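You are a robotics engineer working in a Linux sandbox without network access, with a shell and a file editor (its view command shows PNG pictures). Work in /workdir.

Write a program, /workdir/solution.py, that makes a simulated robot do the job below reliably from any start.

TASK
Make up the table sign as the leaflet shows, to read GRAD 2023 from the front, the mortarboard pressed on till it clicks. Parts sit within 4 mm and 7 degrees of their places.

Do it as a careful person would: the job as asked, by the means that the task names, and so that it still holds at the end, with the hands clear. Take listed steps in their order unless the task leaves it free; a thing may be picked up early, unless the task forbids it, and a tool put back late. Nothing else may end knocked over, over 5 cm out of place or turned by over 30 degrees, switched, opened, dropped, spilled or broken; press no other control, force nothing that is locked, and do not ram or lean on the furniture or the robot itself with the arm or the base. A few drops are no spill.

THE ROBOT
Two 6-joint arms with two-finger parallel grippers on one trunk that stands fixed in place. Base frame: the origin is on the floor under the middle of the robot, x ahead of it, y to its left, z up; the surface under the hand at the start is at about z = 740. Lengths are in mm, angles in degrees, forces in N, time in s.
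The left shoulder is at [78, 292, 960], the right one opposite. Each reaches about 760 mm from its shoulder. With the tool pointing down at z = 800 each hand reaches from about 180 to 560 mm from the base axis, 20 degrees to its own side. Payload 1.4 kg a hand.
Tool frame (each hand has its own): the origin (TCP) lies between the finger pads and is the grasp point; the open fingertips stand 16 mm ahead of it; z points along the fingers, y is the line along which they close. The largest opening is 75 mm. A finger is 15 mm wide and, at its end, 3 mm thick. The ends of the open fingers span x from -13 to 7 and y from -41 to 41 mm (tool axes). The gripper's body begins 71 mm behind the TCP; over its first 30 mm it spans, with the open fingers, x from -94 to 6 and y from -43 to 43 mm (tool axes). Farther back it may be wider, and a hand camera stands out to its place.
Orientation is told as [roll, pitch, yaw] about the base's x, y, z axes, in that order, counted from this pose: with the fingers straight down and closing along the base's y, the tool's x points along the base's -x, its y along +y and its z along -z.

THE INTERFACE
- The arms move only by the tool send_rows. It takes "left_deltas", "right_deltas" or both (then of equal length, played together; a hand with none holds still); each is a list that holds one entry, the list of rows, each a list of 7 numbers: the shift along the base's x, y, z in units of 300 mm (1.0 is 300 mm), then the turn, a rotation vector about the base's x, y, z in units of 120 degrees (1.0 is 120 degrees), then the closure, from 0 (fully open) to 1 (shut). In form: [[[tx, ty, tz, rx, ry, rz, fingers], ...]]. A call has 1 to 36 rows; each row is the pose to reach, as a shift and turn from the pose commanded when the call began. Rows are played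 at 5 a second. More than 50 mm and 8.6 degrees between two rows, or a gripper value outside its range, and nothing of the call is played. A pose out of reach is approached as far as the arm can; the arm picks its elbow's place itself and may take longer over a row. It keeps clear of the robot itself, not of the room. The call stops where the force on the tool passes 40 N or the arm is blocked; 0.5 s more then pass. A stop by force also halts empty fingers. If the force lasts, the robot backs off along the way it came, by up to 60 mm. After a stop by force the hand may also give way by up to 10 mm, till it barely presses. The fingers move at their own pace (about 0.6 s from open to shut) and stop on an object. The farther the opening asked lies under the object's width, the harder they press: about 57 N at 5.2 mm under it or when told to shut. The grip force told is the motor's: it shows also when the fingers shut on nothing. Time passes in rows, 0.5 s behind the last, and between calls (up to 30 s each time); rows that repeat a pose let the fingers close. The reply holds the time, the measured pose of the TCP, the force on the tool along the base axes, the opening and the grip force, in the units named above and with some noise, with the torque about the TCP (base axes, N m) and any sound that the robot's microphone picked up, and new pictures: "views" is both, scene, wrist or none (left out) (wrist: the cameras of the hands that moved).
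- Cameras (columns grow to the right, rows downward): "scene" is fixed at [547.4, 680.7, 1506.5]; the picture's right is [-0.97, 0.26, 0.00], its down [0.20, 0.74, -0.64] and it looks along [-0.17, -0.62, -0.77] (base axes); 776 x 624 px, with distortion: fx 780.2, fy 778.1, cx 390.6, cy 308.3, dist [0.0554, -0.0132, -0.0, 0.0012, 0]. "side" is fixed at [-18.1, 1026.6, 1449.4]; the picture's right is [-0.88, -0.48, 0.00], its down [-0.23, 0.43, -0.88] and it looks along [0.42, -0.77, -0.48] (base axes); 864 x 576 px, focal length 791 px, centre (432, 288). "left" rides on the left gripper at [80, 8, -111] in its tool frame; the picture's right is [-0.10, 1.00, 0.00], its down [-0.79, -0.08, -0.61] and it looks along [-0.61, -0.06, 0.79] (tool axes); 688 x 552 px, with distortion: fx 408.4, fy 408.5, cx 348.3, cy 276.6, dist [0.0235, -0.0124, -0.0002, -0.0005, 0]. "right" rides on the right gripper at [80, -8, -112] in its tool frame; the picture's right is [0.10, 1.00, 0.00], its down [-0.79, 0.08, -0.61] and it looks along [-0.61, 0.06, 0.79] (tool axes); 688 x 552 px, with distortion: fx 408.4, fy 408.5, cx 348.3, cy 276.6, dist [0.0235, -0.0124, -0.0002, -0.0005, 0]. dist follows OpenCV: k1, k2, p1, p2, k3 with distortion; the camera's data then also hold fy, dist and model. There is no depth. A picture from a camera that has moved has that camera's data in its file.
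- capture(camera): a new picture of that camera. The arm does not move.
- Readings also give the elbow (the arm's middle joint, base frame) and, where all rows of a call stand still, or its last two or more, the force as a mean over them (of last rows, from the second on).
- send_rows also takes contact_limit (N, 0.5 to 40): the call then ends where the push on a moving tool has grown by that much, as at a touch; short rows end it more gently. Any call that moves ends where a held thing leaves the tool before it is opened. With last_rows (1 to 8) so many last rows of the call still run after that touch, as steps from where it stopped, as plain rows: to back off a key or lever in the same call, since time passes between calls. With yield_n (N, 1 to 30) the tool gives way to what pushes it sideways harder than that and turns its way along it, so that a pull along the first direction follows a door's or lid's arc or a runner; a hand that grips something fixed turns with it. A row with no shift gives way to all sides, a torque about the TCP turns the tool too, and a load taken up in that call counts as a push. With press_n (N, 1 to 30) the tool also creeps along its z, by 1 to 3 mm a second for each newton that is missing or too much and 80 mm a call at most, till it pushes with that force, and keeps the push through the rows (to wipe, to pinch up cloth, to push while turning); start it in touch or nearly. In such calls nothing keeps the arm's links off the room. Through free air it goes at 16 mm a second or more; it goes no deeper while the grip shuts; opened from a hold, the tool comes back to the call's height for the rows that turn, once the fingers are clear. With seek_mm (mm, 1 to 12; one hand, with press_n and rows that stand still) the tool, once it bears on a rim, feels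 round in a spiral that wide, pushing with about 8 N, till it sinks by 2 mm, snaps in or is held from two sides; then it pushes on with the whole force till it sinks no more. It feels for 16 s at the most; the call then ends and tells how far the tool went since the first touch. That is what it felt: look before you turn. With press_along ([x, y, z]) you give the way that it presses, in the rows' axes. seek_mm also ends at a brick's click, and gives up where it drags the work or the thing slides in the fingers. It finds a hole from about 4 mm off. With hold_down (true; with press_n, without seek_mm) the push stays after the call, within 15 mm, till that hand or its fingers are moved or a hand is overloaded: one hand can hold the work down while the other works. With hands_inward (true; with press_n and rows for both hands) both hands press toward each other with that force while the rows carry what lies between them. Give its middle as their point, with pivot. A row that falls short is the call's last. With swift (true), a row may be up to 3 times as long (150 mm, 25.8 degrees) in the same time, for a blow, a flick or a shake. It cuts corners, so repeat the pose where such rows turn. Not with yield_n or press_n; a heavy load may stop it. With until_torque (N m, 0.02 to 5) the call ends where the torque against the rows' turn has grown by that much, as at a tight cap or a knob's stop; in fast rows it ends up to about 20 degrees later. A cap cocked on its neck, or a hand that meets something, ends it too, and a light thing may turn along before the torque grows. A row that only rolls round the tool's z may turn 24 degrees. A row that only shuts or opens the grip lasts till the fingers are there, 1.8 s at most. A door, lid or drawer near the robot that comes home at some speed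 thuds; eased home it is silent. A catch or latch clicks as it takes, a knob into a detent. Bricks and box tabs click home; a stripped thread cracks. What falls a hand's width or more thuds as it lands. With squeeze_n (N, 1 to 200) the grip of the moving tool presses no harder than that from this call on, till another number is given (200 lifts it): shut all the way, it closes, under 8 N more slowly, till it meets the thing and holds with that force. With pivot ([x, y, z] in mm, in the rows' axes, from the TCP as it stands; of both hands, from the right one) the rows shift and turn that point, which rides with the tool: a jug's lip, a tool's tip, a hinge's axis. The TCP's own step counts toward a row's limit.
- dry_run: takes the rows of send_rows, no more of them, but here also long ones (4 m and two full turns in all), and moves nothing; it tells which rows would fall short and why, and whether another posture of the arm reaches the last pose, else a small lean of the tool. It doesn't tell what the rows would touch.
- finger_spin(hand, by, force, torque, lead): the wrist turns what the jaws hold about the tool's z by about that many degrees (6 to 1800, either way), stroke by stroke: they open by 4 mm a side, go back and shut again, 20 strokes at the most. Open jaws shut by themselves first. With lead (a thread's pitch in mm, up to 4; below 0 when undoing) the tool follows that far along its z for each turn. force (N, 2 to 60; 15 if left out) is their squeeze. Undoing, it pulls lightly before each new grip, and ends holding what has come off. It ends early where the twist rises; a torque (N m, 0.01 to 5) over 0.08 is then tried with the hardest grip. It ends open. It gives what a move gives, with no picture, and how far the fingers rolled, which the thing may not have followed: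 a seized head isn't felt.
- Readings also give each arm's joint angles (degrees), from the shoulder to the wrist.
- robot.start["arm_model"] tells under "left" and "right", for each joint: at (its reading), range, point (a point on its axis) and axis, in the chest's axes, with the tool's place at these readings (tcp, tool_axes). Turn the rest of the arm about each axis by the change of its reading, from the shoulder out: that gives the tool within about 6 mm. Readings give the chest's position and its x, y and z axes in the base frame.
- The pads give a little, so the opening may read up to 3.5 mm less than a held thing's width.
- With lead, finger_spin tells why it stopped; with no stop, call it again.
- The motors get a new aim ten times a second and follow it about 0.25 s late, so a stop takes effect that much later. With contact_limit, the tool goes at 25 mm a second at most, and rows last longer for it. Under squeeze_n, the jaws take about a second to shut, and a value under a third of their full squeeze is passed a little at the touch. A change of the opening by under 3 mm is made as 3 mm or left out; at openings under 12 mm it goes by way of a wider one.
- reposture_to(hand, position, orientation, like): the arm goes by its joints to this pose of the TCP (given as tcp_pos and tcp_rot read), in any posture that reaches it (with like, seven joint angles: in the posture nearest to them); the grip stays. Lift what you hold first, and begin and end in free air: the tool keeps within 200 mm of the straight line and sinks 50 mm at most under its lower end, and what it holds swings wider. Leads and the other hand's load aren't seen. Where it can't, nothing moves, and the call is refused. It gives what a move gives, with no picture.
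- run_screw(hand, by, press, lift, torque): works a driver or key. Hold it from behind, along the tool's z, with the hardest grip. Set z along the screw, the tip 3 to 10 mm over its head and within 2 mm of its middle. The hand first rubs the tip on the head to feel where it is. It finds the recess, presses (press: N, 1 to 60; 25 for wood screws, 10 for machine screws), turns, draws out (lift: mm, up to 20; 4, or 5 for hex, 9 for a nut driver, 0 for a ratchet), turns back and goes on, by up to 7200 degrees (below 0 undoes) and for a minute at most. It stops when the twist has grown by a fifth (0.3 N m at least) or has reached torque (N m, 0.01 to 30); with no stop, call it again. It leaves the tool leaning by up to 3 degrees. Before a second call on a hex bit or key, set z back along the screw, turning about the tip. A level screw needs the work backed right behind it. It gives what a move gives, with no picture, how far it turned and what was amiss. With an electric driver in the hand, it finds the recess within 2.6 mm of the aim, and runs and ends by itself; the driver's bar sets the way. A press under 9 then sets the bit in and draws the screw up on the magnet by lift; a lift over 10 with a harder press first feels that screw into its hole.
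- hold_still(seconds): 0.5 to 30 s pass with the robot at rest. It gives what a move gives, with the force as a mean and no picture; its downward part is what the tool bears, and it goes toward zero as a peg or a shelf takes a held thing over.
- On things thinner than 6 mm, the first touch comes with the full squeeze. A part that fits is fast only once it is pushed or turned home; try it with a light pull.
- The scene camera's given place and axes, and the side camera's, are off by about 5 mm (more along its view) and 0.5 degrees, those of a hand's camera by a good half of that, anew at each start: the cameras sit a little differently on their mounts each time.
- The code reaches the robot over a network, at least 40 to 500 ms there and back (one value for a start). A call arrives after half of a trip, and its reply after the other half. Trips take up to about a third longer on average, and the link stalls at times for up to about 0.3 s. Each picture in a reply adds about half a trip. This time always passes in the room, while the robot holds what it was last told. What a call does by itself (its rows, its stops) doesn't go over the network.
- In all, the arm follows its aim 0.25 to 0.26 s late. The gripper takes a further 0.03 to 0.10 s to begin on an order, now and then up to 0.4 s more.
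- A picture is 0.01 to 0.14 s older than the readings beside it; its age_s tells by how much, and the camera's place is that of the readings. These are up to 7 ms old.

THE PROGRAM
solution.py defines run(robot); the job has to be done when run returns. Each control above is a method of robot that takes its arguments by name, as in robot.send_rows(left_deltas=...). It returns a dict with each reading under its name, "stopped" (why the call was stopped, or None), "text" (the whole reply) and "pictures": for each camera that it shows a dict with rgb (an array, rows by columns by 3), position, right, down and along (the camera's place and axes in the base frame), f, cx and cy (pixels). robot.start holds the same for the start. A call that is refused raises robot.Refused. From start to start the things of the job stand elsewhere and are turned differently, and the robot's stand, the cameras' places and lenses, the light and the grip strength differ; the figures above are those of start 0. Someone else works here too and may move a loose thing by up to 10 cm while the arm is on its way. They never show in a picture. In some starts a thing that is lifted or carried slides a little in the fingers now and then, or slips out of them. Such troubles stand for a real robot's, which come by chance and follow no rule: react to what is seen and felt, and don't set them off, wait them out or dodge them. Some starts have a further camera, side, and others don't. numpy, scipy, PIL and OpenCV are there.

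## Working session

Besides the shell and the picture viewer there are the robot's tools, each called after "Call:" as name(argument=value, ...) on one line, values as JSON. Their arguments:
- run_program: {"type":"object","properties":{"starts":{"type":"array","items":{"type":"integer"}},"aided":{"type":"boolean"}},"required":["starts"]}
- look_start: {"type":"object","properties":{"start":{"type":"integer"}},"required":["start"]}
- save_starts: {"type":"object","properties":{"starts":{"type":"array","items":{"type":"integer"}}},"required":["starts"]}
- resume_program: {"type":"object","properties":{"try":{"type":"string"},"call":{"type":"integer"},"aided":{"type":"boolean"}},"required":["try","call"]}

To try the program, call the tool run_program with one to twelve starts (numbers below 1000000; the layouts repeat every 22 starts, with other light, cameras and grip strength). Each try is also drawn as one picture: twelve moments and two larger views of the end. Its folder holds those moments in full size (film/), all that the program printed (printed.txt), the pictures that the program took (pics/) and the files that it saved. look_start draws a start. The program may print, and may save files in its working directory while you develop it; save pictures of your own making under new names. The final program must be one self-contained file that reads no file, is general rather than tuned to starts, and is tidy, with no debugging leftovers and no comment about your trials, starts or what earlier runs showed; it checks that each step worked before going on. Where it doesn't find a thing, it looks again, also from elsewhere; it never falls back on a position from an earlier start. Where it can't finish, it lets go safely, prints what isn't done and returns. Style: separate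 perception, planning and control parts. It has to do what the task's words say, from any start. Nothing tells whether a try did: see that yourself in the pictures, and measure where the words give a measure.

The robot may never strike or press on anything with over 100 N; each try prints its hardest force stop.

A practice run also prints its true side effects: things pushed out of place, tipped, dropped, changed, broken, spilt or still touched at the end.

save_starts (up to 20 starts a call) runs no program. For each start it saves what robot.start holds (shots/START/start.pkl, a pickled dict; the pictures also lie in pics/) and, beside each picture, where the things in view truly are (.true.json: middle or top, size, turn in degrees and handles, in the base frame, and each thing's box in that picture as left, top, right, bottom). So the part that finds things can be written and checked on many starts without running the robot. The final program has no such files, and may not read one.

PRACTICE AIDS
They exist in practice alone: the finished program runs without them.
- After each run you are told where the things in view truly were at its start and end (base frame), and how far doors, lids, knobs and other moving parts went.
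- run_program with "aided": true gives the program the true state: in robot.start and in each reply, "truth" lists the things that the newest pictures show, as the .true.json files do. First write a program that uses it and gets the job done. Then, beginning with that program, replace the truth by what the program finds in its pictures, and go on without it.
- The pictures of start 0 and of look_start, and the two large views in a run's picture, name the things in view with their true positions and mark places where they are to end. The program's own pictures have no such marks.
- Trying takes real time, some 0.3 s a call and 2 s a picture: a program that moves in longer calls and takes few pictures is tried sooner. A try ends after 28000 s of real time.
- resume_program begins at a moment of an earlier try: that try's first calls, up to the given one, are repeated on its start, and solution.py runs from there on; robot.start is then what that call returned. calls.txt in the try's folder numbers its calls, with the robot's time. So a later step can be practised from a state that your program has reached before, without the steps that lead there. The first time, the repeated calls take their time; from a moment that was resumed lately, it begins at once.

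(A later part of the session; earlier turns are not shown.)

View /tmp/m.jpg

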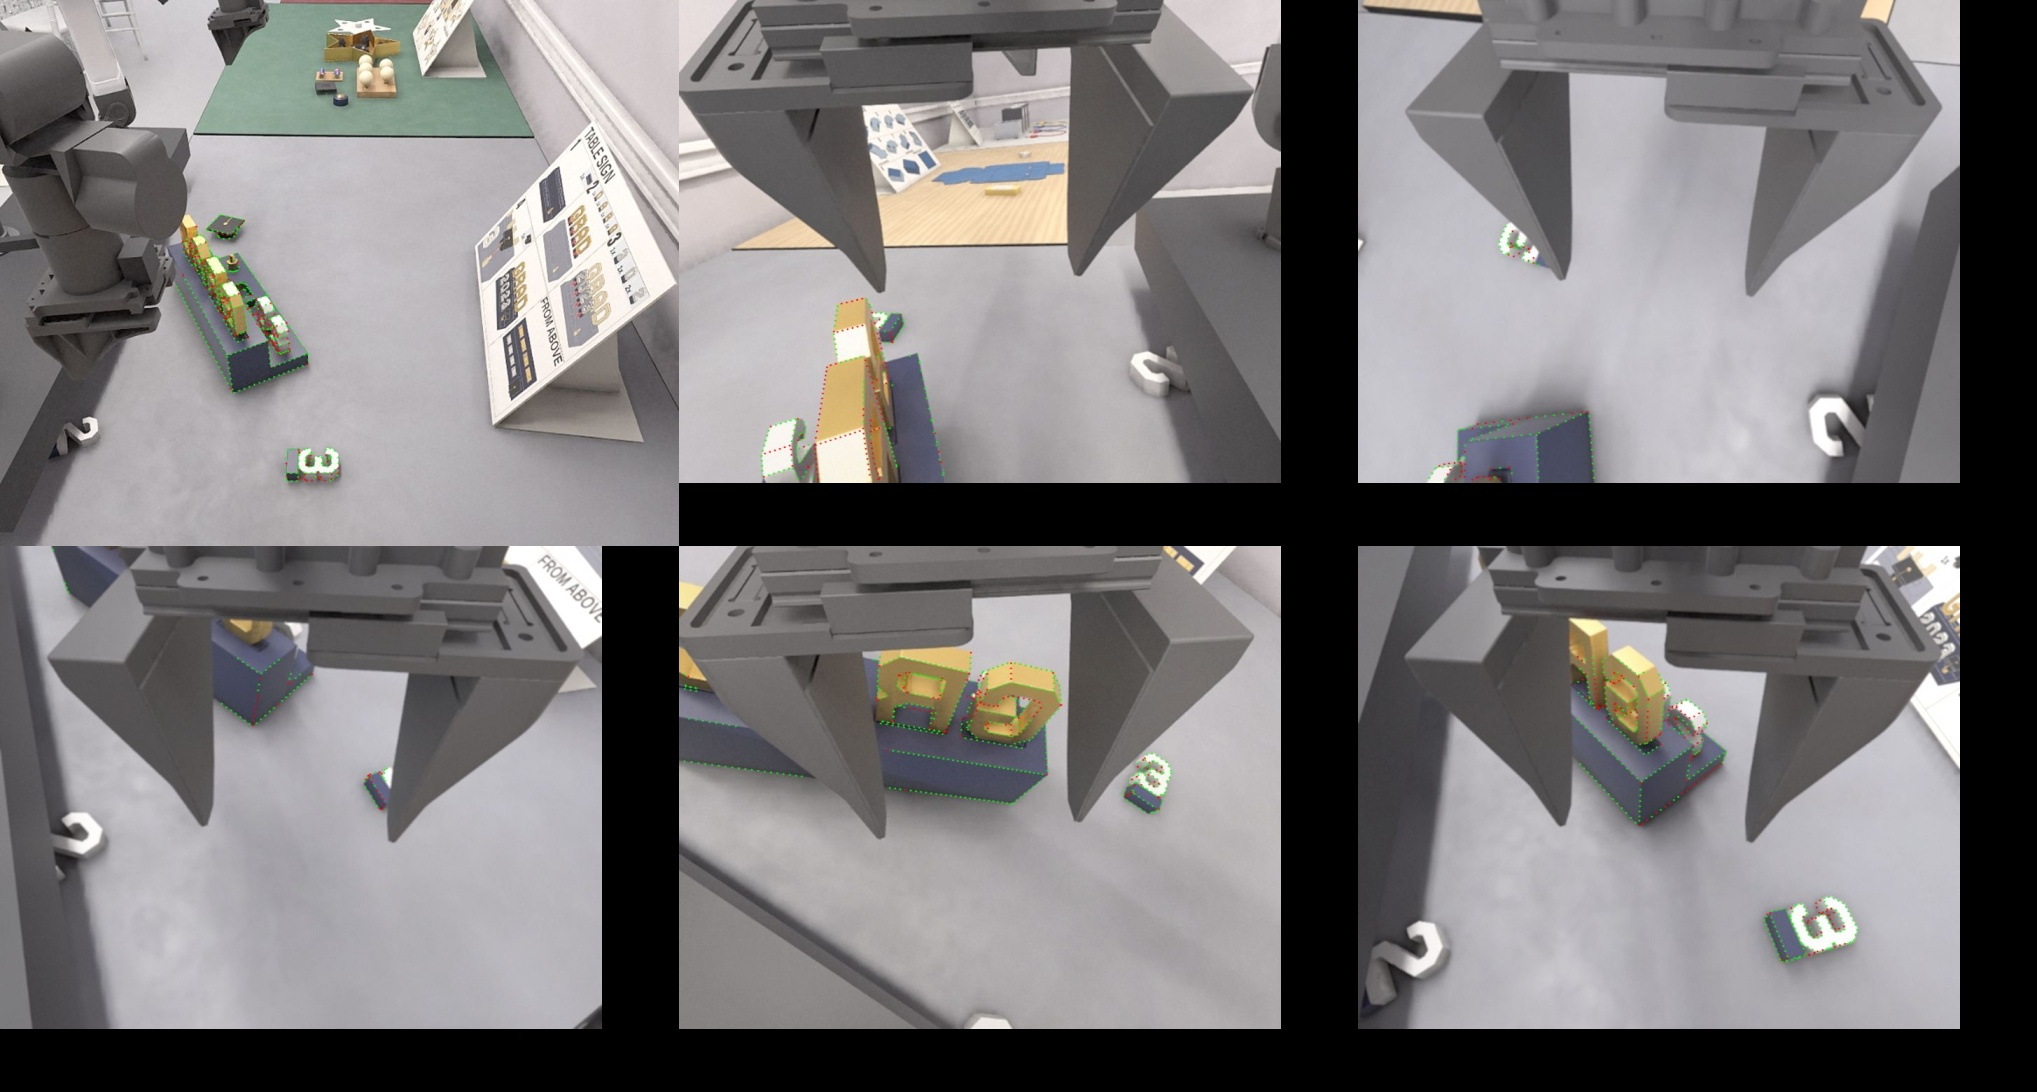

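```bash
cd /workdir; ls; ls dev src; wc -l src/*.py; awk 'length>100' src/*.py | head; diff -r /tmp/src_046 src | head -150
```

```text
dev
pics
runs
shots
solution.py
src
start0
dev:
arm.pkl
build.py
chk.py
ed.py
ex_guard.py
ex_mirror.py
ex_pull.py
exlib.py
explore.py
find.txt
fit_arm.py
fit_cap.py
fit_glyph.py
fit_grip.py
fit_plinth.py
fitcore.py
guard_rows.pkl
hooks.py
ins.py
kin.py
lg.sh
lib.py
m.png
m2.png
mont.py
mounts.pkl
plsum.py
reg_arm.py
reg_fr.py
sheet0.png
sheet1.png
sm.py
t1.py
t2.py
t3.py
t4.py
t5.py
t6.py
t7.py
t_47.py
t_63.py
t_64.py
t_afresh.py
t_bias.py
t_bias2.py
t_bias3.py
t_cal.py
t_cam.py
t_cap.py
t_creep.py
t_find.py
t_first.py
t_guard.py
t_guard2.py
t_guard3.py
t_j.py
t_lag.py
t_lag2.py
t_leaf.py
t_leaf2.py
t_leaf3.py
t_map.py
t_mirror.py
t_oor.py
t_own.py
t_own2.py
t_piv.py
t_plan.py
t_plinth.py
t_pull.py
t_seq.py
t_small.py
t_stiff.py
t_view.py
tab.py
x_ins.py

src:
a_geometry.py
b_shapes.py
c_robot.py
d_vision.py
e_world.py
f_space.py
g_plans.py
h_control.py
i_job.py
   179 src/a_geometry.py
   251 src/b_shapes.py
   202 src/c_robot.py
   302 src/d_vision.py
   697 src/e_world.py
   243 src/f_space.py
   480 src/g_plans.py
   215 src/h_control.py
   445 src/i_job.py
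  3014 total
diff -r /tmp/src_046/e_world.py src/e_world.py
313a314,315
>             if not score and thing.in_hand and picture.camera == other(thing.parent.hand):
>                 score = self._refit_swung(picture, thing)
457,458c459
<         if (not thing.may_be_mirrored
<                 or is_edge_on(thing, inverse(self.cameras[picture.camera].pose) @ thing.pose)):
---
>         if not thing.may_be_mirrored or self._sees_edge_on(picture, thing):
468a470,485
> 
>     def _refit_swung(self, picture, part):
>         """A part that has slid to the fingertips may have swung round the line between them."""
>         before = best = self.filter.save()
>         most = 0.0
>         for angle in range(-100, 101, 20):
>             part.local = shift(z=12) @ rot_y(angle) @ shift(z=-12) @ part.local
>             score = 0.0 if self._sees_edge_on(picture, part) else self._refit(picture, part, False)
>             if score > max(most, 0.69):
>                 most, best = score, self.filter.save()
>             self.filter.restore(before)
>         self.filter.restore(best)
>         return most
> 
>     def _sees_edge_on(self, picture, thing):
>         return is_edge_on(thing, inverse(self.cameras[picture.camera].pose) @ thing.pose)
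```

```bash
cd /workdir; cat dev/build.py; grep -n "_flat_place" src/*.py
```

```text
"""build.py [d|x] [snap=RUN:CALL] [exp=FILE] [code lines...]"""
import glob,sys,base64,zlib
s=''.join(open(f).read() for f in sorted(glob.glob('/workdir/src/*.py')))
if len(sys.argv)>1:
    s+=f"\nDRAW={'d' in sys.argv[1]}\nJOBSTEPS='survey glance start_afresh come_down watch_face move_plinth relocate lay_down hand_over seat show insert inspect give_up'.split()\n"
    for a in sys.argv[2:]:
        if a.startswith('snap='):
            r,c=a[5:].split(':');s+=f"SNAP={base64.b64encode(zlib.compress(open(f'/workdir/runs/{r}/s{int(c):04d}.pkl','rb').read()))!r}\nSNAP_CALL={c}\n"
        elif a.startswith('exp='): s+=f"EXPERIMENT={open(a[4:]).read()!r}\n"
        else: s+=a+'\n'
    s+=open('/workdir/dev/hooks.py').read()
open('/workdir/solution.py','w').write(s);compile(s,'s','exec')
src/g_plans.py:266:            place = self._flat_place(part, step, hand, as_if, slide)
src/g_plans.py:276:    def _flat_place(self, part, step, hand, grasp, slide):
```

```bash
cd /workdir; cat src/a_geometry.py src/b_shapes.py
```

```text
"""Make up the GRAD 2023 table sign.

If need be, the plinth is first slid to where the hands reach all its seats. Each character is
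picked up, passed to the other hand, which takes it by its faces, and stood in its slot. The
mortarboard is set on its peg and pressed home. Every reach is guided by the hand cameras.

Lengths are in mm, angles in degrees, and a pose is a 4 x 4 matrix in the base frame.
"""
import collections
import functools
import itertools

import cv2
import numpy as np
from scipy import ndimage
from scipy.sparse import csgraph
from scipy.spatial.transform import Rotation

# ======================================================================================
# Geometry
# ======================================================================================

HANDS = ("left", "right")
CAMERAS = ("scene", *HANDS)
TABLE_Z = 740.0
RAD = np.pi / 180
X, Y, Z = np.eye(3)


def other(hand):
    return "right" if hand == "left" else "left"


def side_of(hand):
    return 1.0 if hand == "left" else -1.0


def wrap(angle):
    return (angle + 180.0) % 360.0 - 180.0


def unit(v):
    return v / np.maximum(np.linalg.norm(v, axis=-1, keepdims=True), 1e-9)


def pose(rotation=None, position=(0.0, 0.0, 0.0)):
    T = np.eye(4)
    if rotation is not None:
        T[:3, :3] = rotation
    T[:3, 3] = position
    return T


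def shift(x=0.0, y=0.0, z=0.0):
    return pose(None, (x, y, z))


def turn(vector):
    """The pose that turns by a rotation vector."""
    return pose(cv2.Rodrigues(np.asarray(vector, float) * RAD)[0])


def axis_turn(axis, angle):
    """The pose that turns about a base axis; an array of angles gives a stack of poses."""
    angle = np.asarray(angle, float) * RAD
    T = np.tile(np.eye(4), angle.shape + (1, 1))
    i, j = (axis + 1) % 3, (axis + 2) % 3
    T[..., i, i] = T[..., j, j] = np.cos(angle)
    T[..., j, i] = np.sin(angle)
    T[..., i, j] = -T[..., j, i]
    return T


def rot_x(angle):
    return axis_turn(0, angle)


def rot_y(angle):
    return axis_turn(1, angle)


def rot_z(angle):
    return axis_turn(2, angle)


def inverse(T):
    return np.linalg.inv(T)


def apply(T, points):
    """Points moved by a pose, or by each of a stack of poses."""
    offset = T[:3, 3] if T.ndim == 2 else T[:, None, :3, 3]
    return points @ np.swapaxes(T[..., :3, :3], -1, -2) + offset


def rotation_vector(R):
    return Rotation.from_matrix(R[:3, :3]).as_rotvec() / RAD


def nudged(T, step):
    """T shifted by step[:3] and turned about its own origin by step[3:], in the outer axes."""
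    return pose(turn(step[3:])[:3, :3] @ T[:3, :3], T[:3, 3] + step[:3])


def difference(T, start):
    """The step for which nudged(start, step) is T."""
    return np.r_[T[:3, 3] - start[:3, 3], rotation_vector(T[:3, :3] @ start[:3, :3].T)]


def apart(T, start):
    """The distance and the angle between two poses."""
    step = difference(T, start)
    return np.linalg.norm(step[:3]), np.linalg.norm(step[3:])


def is_near(T, start, distance, angle):
    return bool(np.all(np.less(apart(T, start), (distance, angle))))


def between(start, end, share):
    return nudged(start, share * difference(end, start))


def heading(v):
    return np.arctan2(v[1], v[0]) / RAD


def cross_matrix(v):
    return np.array([[0, -v[2], v[1]], [v[2], 0, -v[0]], [-v[1], v[0], 0.0]])


def lever(offset):
    """Maps a step about one point to the same step about a point that lies offset from it."""
    A = np.eye(6)
    A[:3, 3:] = -cross_matrix(offset) * RAD
    return A


def in_axes(T):
    """Maps a step given in the axes of T to the outer axes."""
    return np.kron(np.eye(2), T[:3, :3])


def box_distance(points, low, high):
    gap = np.maximum(np.asarray(low) - points, points - np.asarray(high))
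    return np.linalg.norm(np.maximum(gap, 0), axis=-1) + np.minimum(gap.max(axis=-1), 0)


def cylinder_distance(points, centre, radius, low, high):
    """Distance to a cylinder that stands along z."""
    radial = np.hypot(points[..., 0] - centre[0], points[..., 1] - centre[1])
    return box_distance(np.stack([radial, points[..., 2]], -1), (-radius, low), (radius, high))


def rod_distance(points, start, end, radius):
    axis = np.subtract(end, start)
    share = np.clip((points - start) @ axis / max(axis @ axis, 1e-9), 0, 1)
    return np.linalg.norm(points - start - share[..., None] * axis, axis=-1) - radius


def lattice(low, high, step):
    """Points that fill a box from corner to corner, at most a step apart."""
    axes = [np.linspace(a, b, int(np.ceil((b - a) / step)) + 1) for a, b in zip(low, high)]
    return np.stack(np.meshgrid(*axes, indexing="ij"), -1).reshape(-1, len(axes))


def shell(low, high, step):
    """The points of a lattice that lie on the faces of its box."""
    points = lattice(low, high, step)
    return points[box_distance(points, low, high) > -1e-6]


def circle(centre, radius, corners=20):
    angles = np.arange(corners) * 2 * np.pi / corners
    return np.c_[np.cos(angles), np.sin(angles)] * radius + centre


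def rectangle(x0, y0, x1, y1):
    return np.array([(x0, y0), (x1, y0), (x1, y1), (x0, y1)], float)


# ======================================================================================
# Models: the parts of the kit
# ======================================================================================

GOLD, WHITE, NAVY, BLACK = range(4)
CREASE, FOLD, SMOOTH = range(3)

FOOT = 15.0
HALF_THICKNESS = 8.0
LOWER_TIER, UPPER_TIER = 24.0, 78.0
PEG = (104.0, -36.0)
POST_TOP, PIN_TOP = 40.0, 53.5
BOARD, BOARD_LOW, BOARD_TOP, BUTTON_TOP, CROWN = 27.0, 18.0, 22.0, 23.5, 18.0

# Outlines over the foot, seen from the front, with the matter on their left.
OUTLINES = {
    "G": [[(-14.5, 15), (14.5, 15), (26, 26.8), (26, 53.4), (-2.8, 53.4), (-2.8, 41.3),
           (14, 41.3), (14, 31.6), (9.5, 27), (-9.5, 27), (-14, 31.6), (-14, 70.4), (-9.3, 75),
           (9.3, 75), (14, 70.4), (14, 60.5), (26, 60.5), (26, 75.1), (14.5, 87), (-14.5, 87),
           (-26, 75.1), (-26, 26.8)]],
    "R": [[(-26, 15), (-14, 15), (-14, 43.8), (5.7, 43.8), (14, 36.2), (14, 15), (26, 15),
           (26, 41.6), (18.9, 48.1), (26, 54.6), (26, 75.2), (14.6, 87), (-26, 87)],
          [(-14, 55.8), (-14, 75), (9.5, 75), (14, 70.1), (14, 59.6), (9.9, 55.8)]],
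    "A": [[(-26, 15), (-14, 15), (-14, 40.2), (14, 40.2), (14, 15), (26, 15), (26, 70.1),
           (10.7, 87), (-10.7, 87), (-26, 70.1)],
          [(-14, 52.2), (-14, 65.6), (-5.4, 75), (5.4, 75), (14, 65.6), (14, 52.2)]],
    "D": [[(-26, 15), (10.5, 15), (26, 30.5), (26, 71.5), (10.5, 87), (-26, 87)],
          [(-14, 27), (-14, 75), (5.6, 75), (14, 66.6), (14, 35.4), (5.6, 27)]],
    "2": [[(-18, 15), (18, 15), (18, 24), (-9, 24), (-9, 27.6), (18, 43.2), (18, 56.6), (10, 65),
           (-10, 65), (-18, 56.6), (-18, 47.8), (-9, 47.8), (-9, 53.1), (-6.1, 56), (6.1, 56),
           (9, 53.1), (9, 48.4), (-18, 32.8)]],
    "0": [[(-10, 15), (10, 15), (18, 23.5), (18, 56.5), (10, 65), (-10, 65), (-18, 56.5),
           (-18, 23.5)],
          [(-9, 27), (-9, 53), (-6.1, 56), (6.1, 56), (9, 53), (9, 27), (6.1, 24), (-6.1, 24)]],
    "3": [[(-10, 15), (10, 15), (18, 23.5), (18, 37), (15, 40), (18, 43), (18, 56.5), (10, 65),
           (-10, 65), (-18, 56.5), (-18, 49.5), (-9, 49.5), (-9, 53.1), (-6.1, 56), (6.1, 56),
           (9, 53.1), (9, 47.1), (6, 44.5), (-6, 44.5), (-6, 35.5), (6, 35.5), (9, 33), (9, 27),
           (6.1, 24), (-6.1, 24), (-9, 27), (-9, 30.5), (-18, 30.5), (-18, 23.5)]],
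}

# The drawings and titles on the leaflet: their corners on the sheet, and how dark they are.
PRINT = [((75, 167), (195, 215), 1.3), ((-52, 150), (52, 233), 0.55),
         ((-195, 150), (-77, 215), 0.5), ((78, 8), (202, 102), 0.6), ((-53, 76), (47, 106), 0.6),
         ((-58, 30), (60, 76), 1.1), ((-195, 38), (-76, 88), 1.1), ((40, 275), (198, 295), 0.5),
         ((-198, 120), (-72, 135), 0.4)]

# The leaflet's steps in their order: the kind of part, and its seat in the plinth's frame.
# That frame lies under the plinth's middle; x runs along the rows and y to the back.
SEATS = ([(kind, shift(-99 + 66 * i, 30, UPPER_TIER - FOOT)) for i, kind in enumerate("GRAD")]
         + [(kind, shift(-109 + 50 * i, -30, LOWER_TIER - FOOT)) for i, kind in enumerate("2023")]
         + [("cap", shift(*PEG, POST_TOP))])
KINDS = [kind for kind, _ in SEATS]


class Shape:
    """A rigid body: its edges, its distance function, its paint and the ways it can rest.

    An edge is a row of two ends, the normals of its two faces, its kind and its rounding.
    In a full turn about its z, its edges look alike so many times. A plate has two faces across y.
    """

    def __init__(self, low, high, distance, edges=(), paint=None, rests=(np.eye(4),), likes=1,
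                 is_plate=False):
        self.low, self.high = np.array(low, float), np.array(high, float)
        self.centre = (self.low + self.high) / 2
        self.radius = np.linalg.norm(self.high - self.centre)
        self.distance, self.edges, self.paint, self.rests = distance, np.array(edges), paint, rests
        self.symmetries, self.is_plate = rot_z(np.arange(likes) * 360 / likes), is_plate

    def grain(self):
        return max(2.0, self.radius / 35)

    def surface(self):
        """Points all over the body, with their normals."""
        points = lattice(self.low - 0.3, self.high + 0.3, 0.7 * self.grain)
        gap = self.distance(points)
        near = abs(gap) < 0.4 * self.grain
        points, gap = points[near], gap[near]
        normals = unit(np.stack([self.distance(points + 0.3 * axis)
                                 - self.distance(points - 0.3 * axis) for axis in (X, Y, Z)], 1))
        return points - gap[:, None] * normals, normals

    def paints(self):
        return self.paint(self.surface[0])

    def hull(self):
        return shell(self.low, self.high, self.radius / 4)

    def stances(self):
        """Those ways of resting in which the edges look different."""
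        return [rest for i, rest in enumerate(self.rests)
                if not any(np.allclose(rest[2], (earlier @ alike)[2])
                           for earlier in self.rests[:i] for alike in self.symmetries)]

    def lowest(self, T):
        return apply(T, self.edges[:, :3])[:, 2].min()

    def resting(self, turned, x=0.0, y=0.0):
        """The pose, turned as given, that lays the body on the table with its middle at x, y."""
        T = pose(turned[:3, :3])
        middle = apply(T, self.centre)
        return shift(x - middle[0], y - middle[1], TABLE_Z - self.lowest(T)) @ T


def prism_edges(outline, low, high, rounding=0.0, smooth=False, ends=(-1, 1)):
    """The edges of an outline that is drawn out along z."""
    edges = []
    sides = np.roll(outline, -1, 0) - outline
    normals = np.c_[unit(sides[:, ::-1] * (1, -1)), np.zeros(len(sides))]
    for i, (corner, side) in enumerate(zip(outline, sides)):
        for end in ends:
            z = low if end < 0 else high
            edges.append(np.r_[corner, z, corner + side, z, end * Z, normals[i], CREASE, rounding])
        convex = np.cross(normals[i - 1], normals[i])[2] > 0
        kind = SMOOTH if smooth else CREASE if convex else FOLD
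        edges.append(np.r_[corner, low, corner, high, normals[i - 1], normals[i], kind,
                           rounding * (kind == CREASE)])
    return edges


def turned_edges(T, edges):
    edges = np.array(edges)
    vectors = edges[:, :12].reshape(-1, 3) @ T[:3, :3].T
    return list(np.c_[vectors.reshape(-1, 12), edges[:, 12:]])


def character_shape(kind, rounding=0.3):
    """A letter or numeral that stands on its foot at the origin and faces -y."""
    outlines = [np.array(outline, float) for outline in OUTLINES[kind]]
    half, height = outlines[0].max(0)
    foot = np.array([(1.5 - half, 0), (half - 1.5, 0), (half, 1.5), (half, FOOT), (-half, FOOT),
                     (-half, 1.5)])
    edges = [edge for outline in outlines + [foot]
             for edge in prism_edges(outline, -HALF_THICKNESS, HALF_THICKNESS, rounding)]

    margin, scale = np.array([60.0, 40.0]), 4
    face = np.zeros((170 * scale, 120 * scale), np.uint8)
    for polygons in (outlines, [foot]):
        cv2.fillPoly(face, [np.round((p + margin) * scale).astype(np.int32) for p in polygons], 1)
    field = (ndimage.distance_transform_edt(1 - face) - ndimage.distance_transform_edt(face)
             + face) / scale

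    def distance(points):
        cells = (points[..., [2, 0]] + margin[::-1]) * scale
        across = ndimage.map_coordinates(field, np.moveaxis(cells, -1, 0), order=1, mode="nearest")
        through = abs(points[..., 1]) - HALF_THICKNESS
        return (np.hypot(np.maximum(across, 0), np.maximum(through, 0))
                + np.minimum(np.maximum(across, through), 0))

    colour = GOLD if kind.isalpha() else WHITE
    rests = (rot_x(-90), rot_x(90), np.eye(4), rot_y(90), rot_y(-90), rot_y(180))
    return Shape((-half, -HALF_THICKNESS, 0), (half, HALF_THICKNESS, height), distance,
                 turned_edges(rot_x(90), edges),
                 lambda points: np.where(points[:, 2] < FOOT + 0.1, NAVY, colour), rests,
                 likes=2 if kind in "A0" else 1, is_plate=True)


def cap_shape():
    """The mortarboard, standing on its crown with the tassel toward -y."""
    edges = (prism_edges(rectangle(-BOARD, -BOARD, BOARD, BOARD), BOARD_LOW, BOARD_TOP, 0.9)
             + prism_edges(circle((0, 0), CROWN), 0, BOARD_LOW, smooth=True, ends=(-1,))
             + prism_edges(circle((0, 0), 4.0, 10), BOARD_TOP, BUTTON_TOP, smooth=True, ends=(1,)))
    cord = [((0, -4, 22.5), (0, -28, 22.5), 0.9), ((0, -28.5, 14), (0, -28.5, 6), 2.5)]

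    def trim(points):
        return np.minimum.reduce([cylinder_distance(points, (0, 0), 4.0, BOARD_TOP, BUTTON_TOP)]
                                 + [rod_distance(points, *rod) for rod in cord])

    def distance(points):
        board = box_distance(points, (-BOARD, -BOARD, BOARD_LOW), (BOARD, BOARD, BOARD_TOP))
        return np.minimum.reduce([board, cylinder_distance(points, (0, 0), CROWN, 0, BOARD_TOP),
                                  trim(points)])

    on_its_sides = rot_y(heading((BOARD - CROWN, BOARD_LOW))) @ rot_z([0, 90, 180, 270])
    return Shape((-BOARD, -BOARD - 4, 0), (BOARD, BOARD + 4, BUTTON_TOP), distance, edges,
                 lambda points: np.where(trim(points) < 0.3, GOLD, BLACK),
                 rests=(np.eye(4), rot_x(180), *on_its_sides), likes=4)


def plinth_shape(rounding=0.6):
    """The stepped plinth with its eight slots and its peg."""
    profile = np.array([(-60, 2), (60, 2), (60, UPPER_TIER), (0, UPPER_TIER), (0, LOWER_TIER),
                        (-60, LOWER_TIER)], float)
    edges = turned_edges(pose(np.c_[Y, Z, X]), prism_edges(profile, -145, 145, rounding))
    edges += prism_edges(circle(PEG, 9), LOWER_TIER, POST_TOP, smooth=True)
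    edges += prism_edges(circle(PEG, 5, 12), POST_TOP, PIN_TOP - 2, smooth=True, ends=())
    slots = []
    for kind, seat in SEATS[:8]:
        size = np.array([max(OUTLINES[kind][0])[0] + 0.3, HALF_THICKNESS + 0.3])
        middle, floor = seat[:2, 3], seat[2, 3]
        slots.append((np.r_[middle - size, floor], np.r_[middle + size, floor + FOOT + 5]))
        for inward, a, b in zip((Y, -X, -Y, X), range(4), (1, 2, 3, 0)):
            slope = unit(inward + Z)
            for grow, z, faces, kind in ((1, FOOT, (Z, slope), CREASE), (0, 0, (Z, inward), FOLD),
                                         (0, FOOT - 1, (slope, inward), CREASE)):
                corners = rectangle(*(middle - size - grow), *(middle + size + grow))
                edges.append(np.r_[corners[a], floor + z, corners[b], floor + z, *faces, kind, 0])
    lows, highs = np.array(slots).transpose(1, 0, 2)

    def peg(points):
        return np.minimum(cylinder_distance(points, PEG, 9, LOWER_TIER, POST_TOP),
                          cylinder_distance(points, PEG, 4.8, LOWER_TIER, PIN_TOP))

    def distance(points):
        gap = np.minimum(box_distance(points, (-145, -60, 2), (145, 60, LOWER_TIER)),
                         box_distance(points, (-145, 0, 2), (145, 60, UPPER_TIER)))
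        near = gap < 9
        gap[near] = np.maximum(gap[near], -box_distance(points[near, None], lows, highs).min(-1))
        return np.minimum(gap, peg(points))

    return Shape((-145, -60, 0), (145, 60, UPPER_TIER), distance, edges,
                 lambda points: np.where(peg(points) < 0.5, GOLD, NAVY))


def leaflet_shape():
    """The leaflet's stand: its lower edge lies along y, and it leans back toward +x."""
    def distance(points):
        board = box_distance(apply(rot_y(-30), points), (0, -210, 0), (2, 210, 297))
        return np.minimum(board, box_distance(points, (0, -210, 0), (190, 210, 2)))

    return Shape((0, -210, 0), (190, 210, 260), distance)


@functools.lru_cache(None)
def shape_of(kind):
    makers = {"plinth": plinth_shape, "cap": cap_shape, "leaflet": leaflet_shape}
    return makers[kind]() if kind in makers else character_shape(kind)


@functools.lru_cache(None)
def sign_shape(steps):
    """The plinth with the parts of these steps in their seats, as one body."""
    plinth = shape_of("plinth")
    bodies = [(plinth, np.eye(4))] + [(shape_of(KINDS[step]), SEATS[step][1]) for step in steps]

    def gaps(points):
        return np.array([shape.distance(apply(inverse(T), points)) for shape, T in bodies])

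    def paint(points):
        paints = [shape.paint(apply(inverse(T), points)) for shape, T in bodies]
        return np.choose(gaps(points).argmin(0), paints)

    high = np.max([apply(T, shape.high) for shape, T in bodies], 0)
    return Shape(plinth.low, high, lambda points: gaps(points).min(0), plinth.edges, paint)
```

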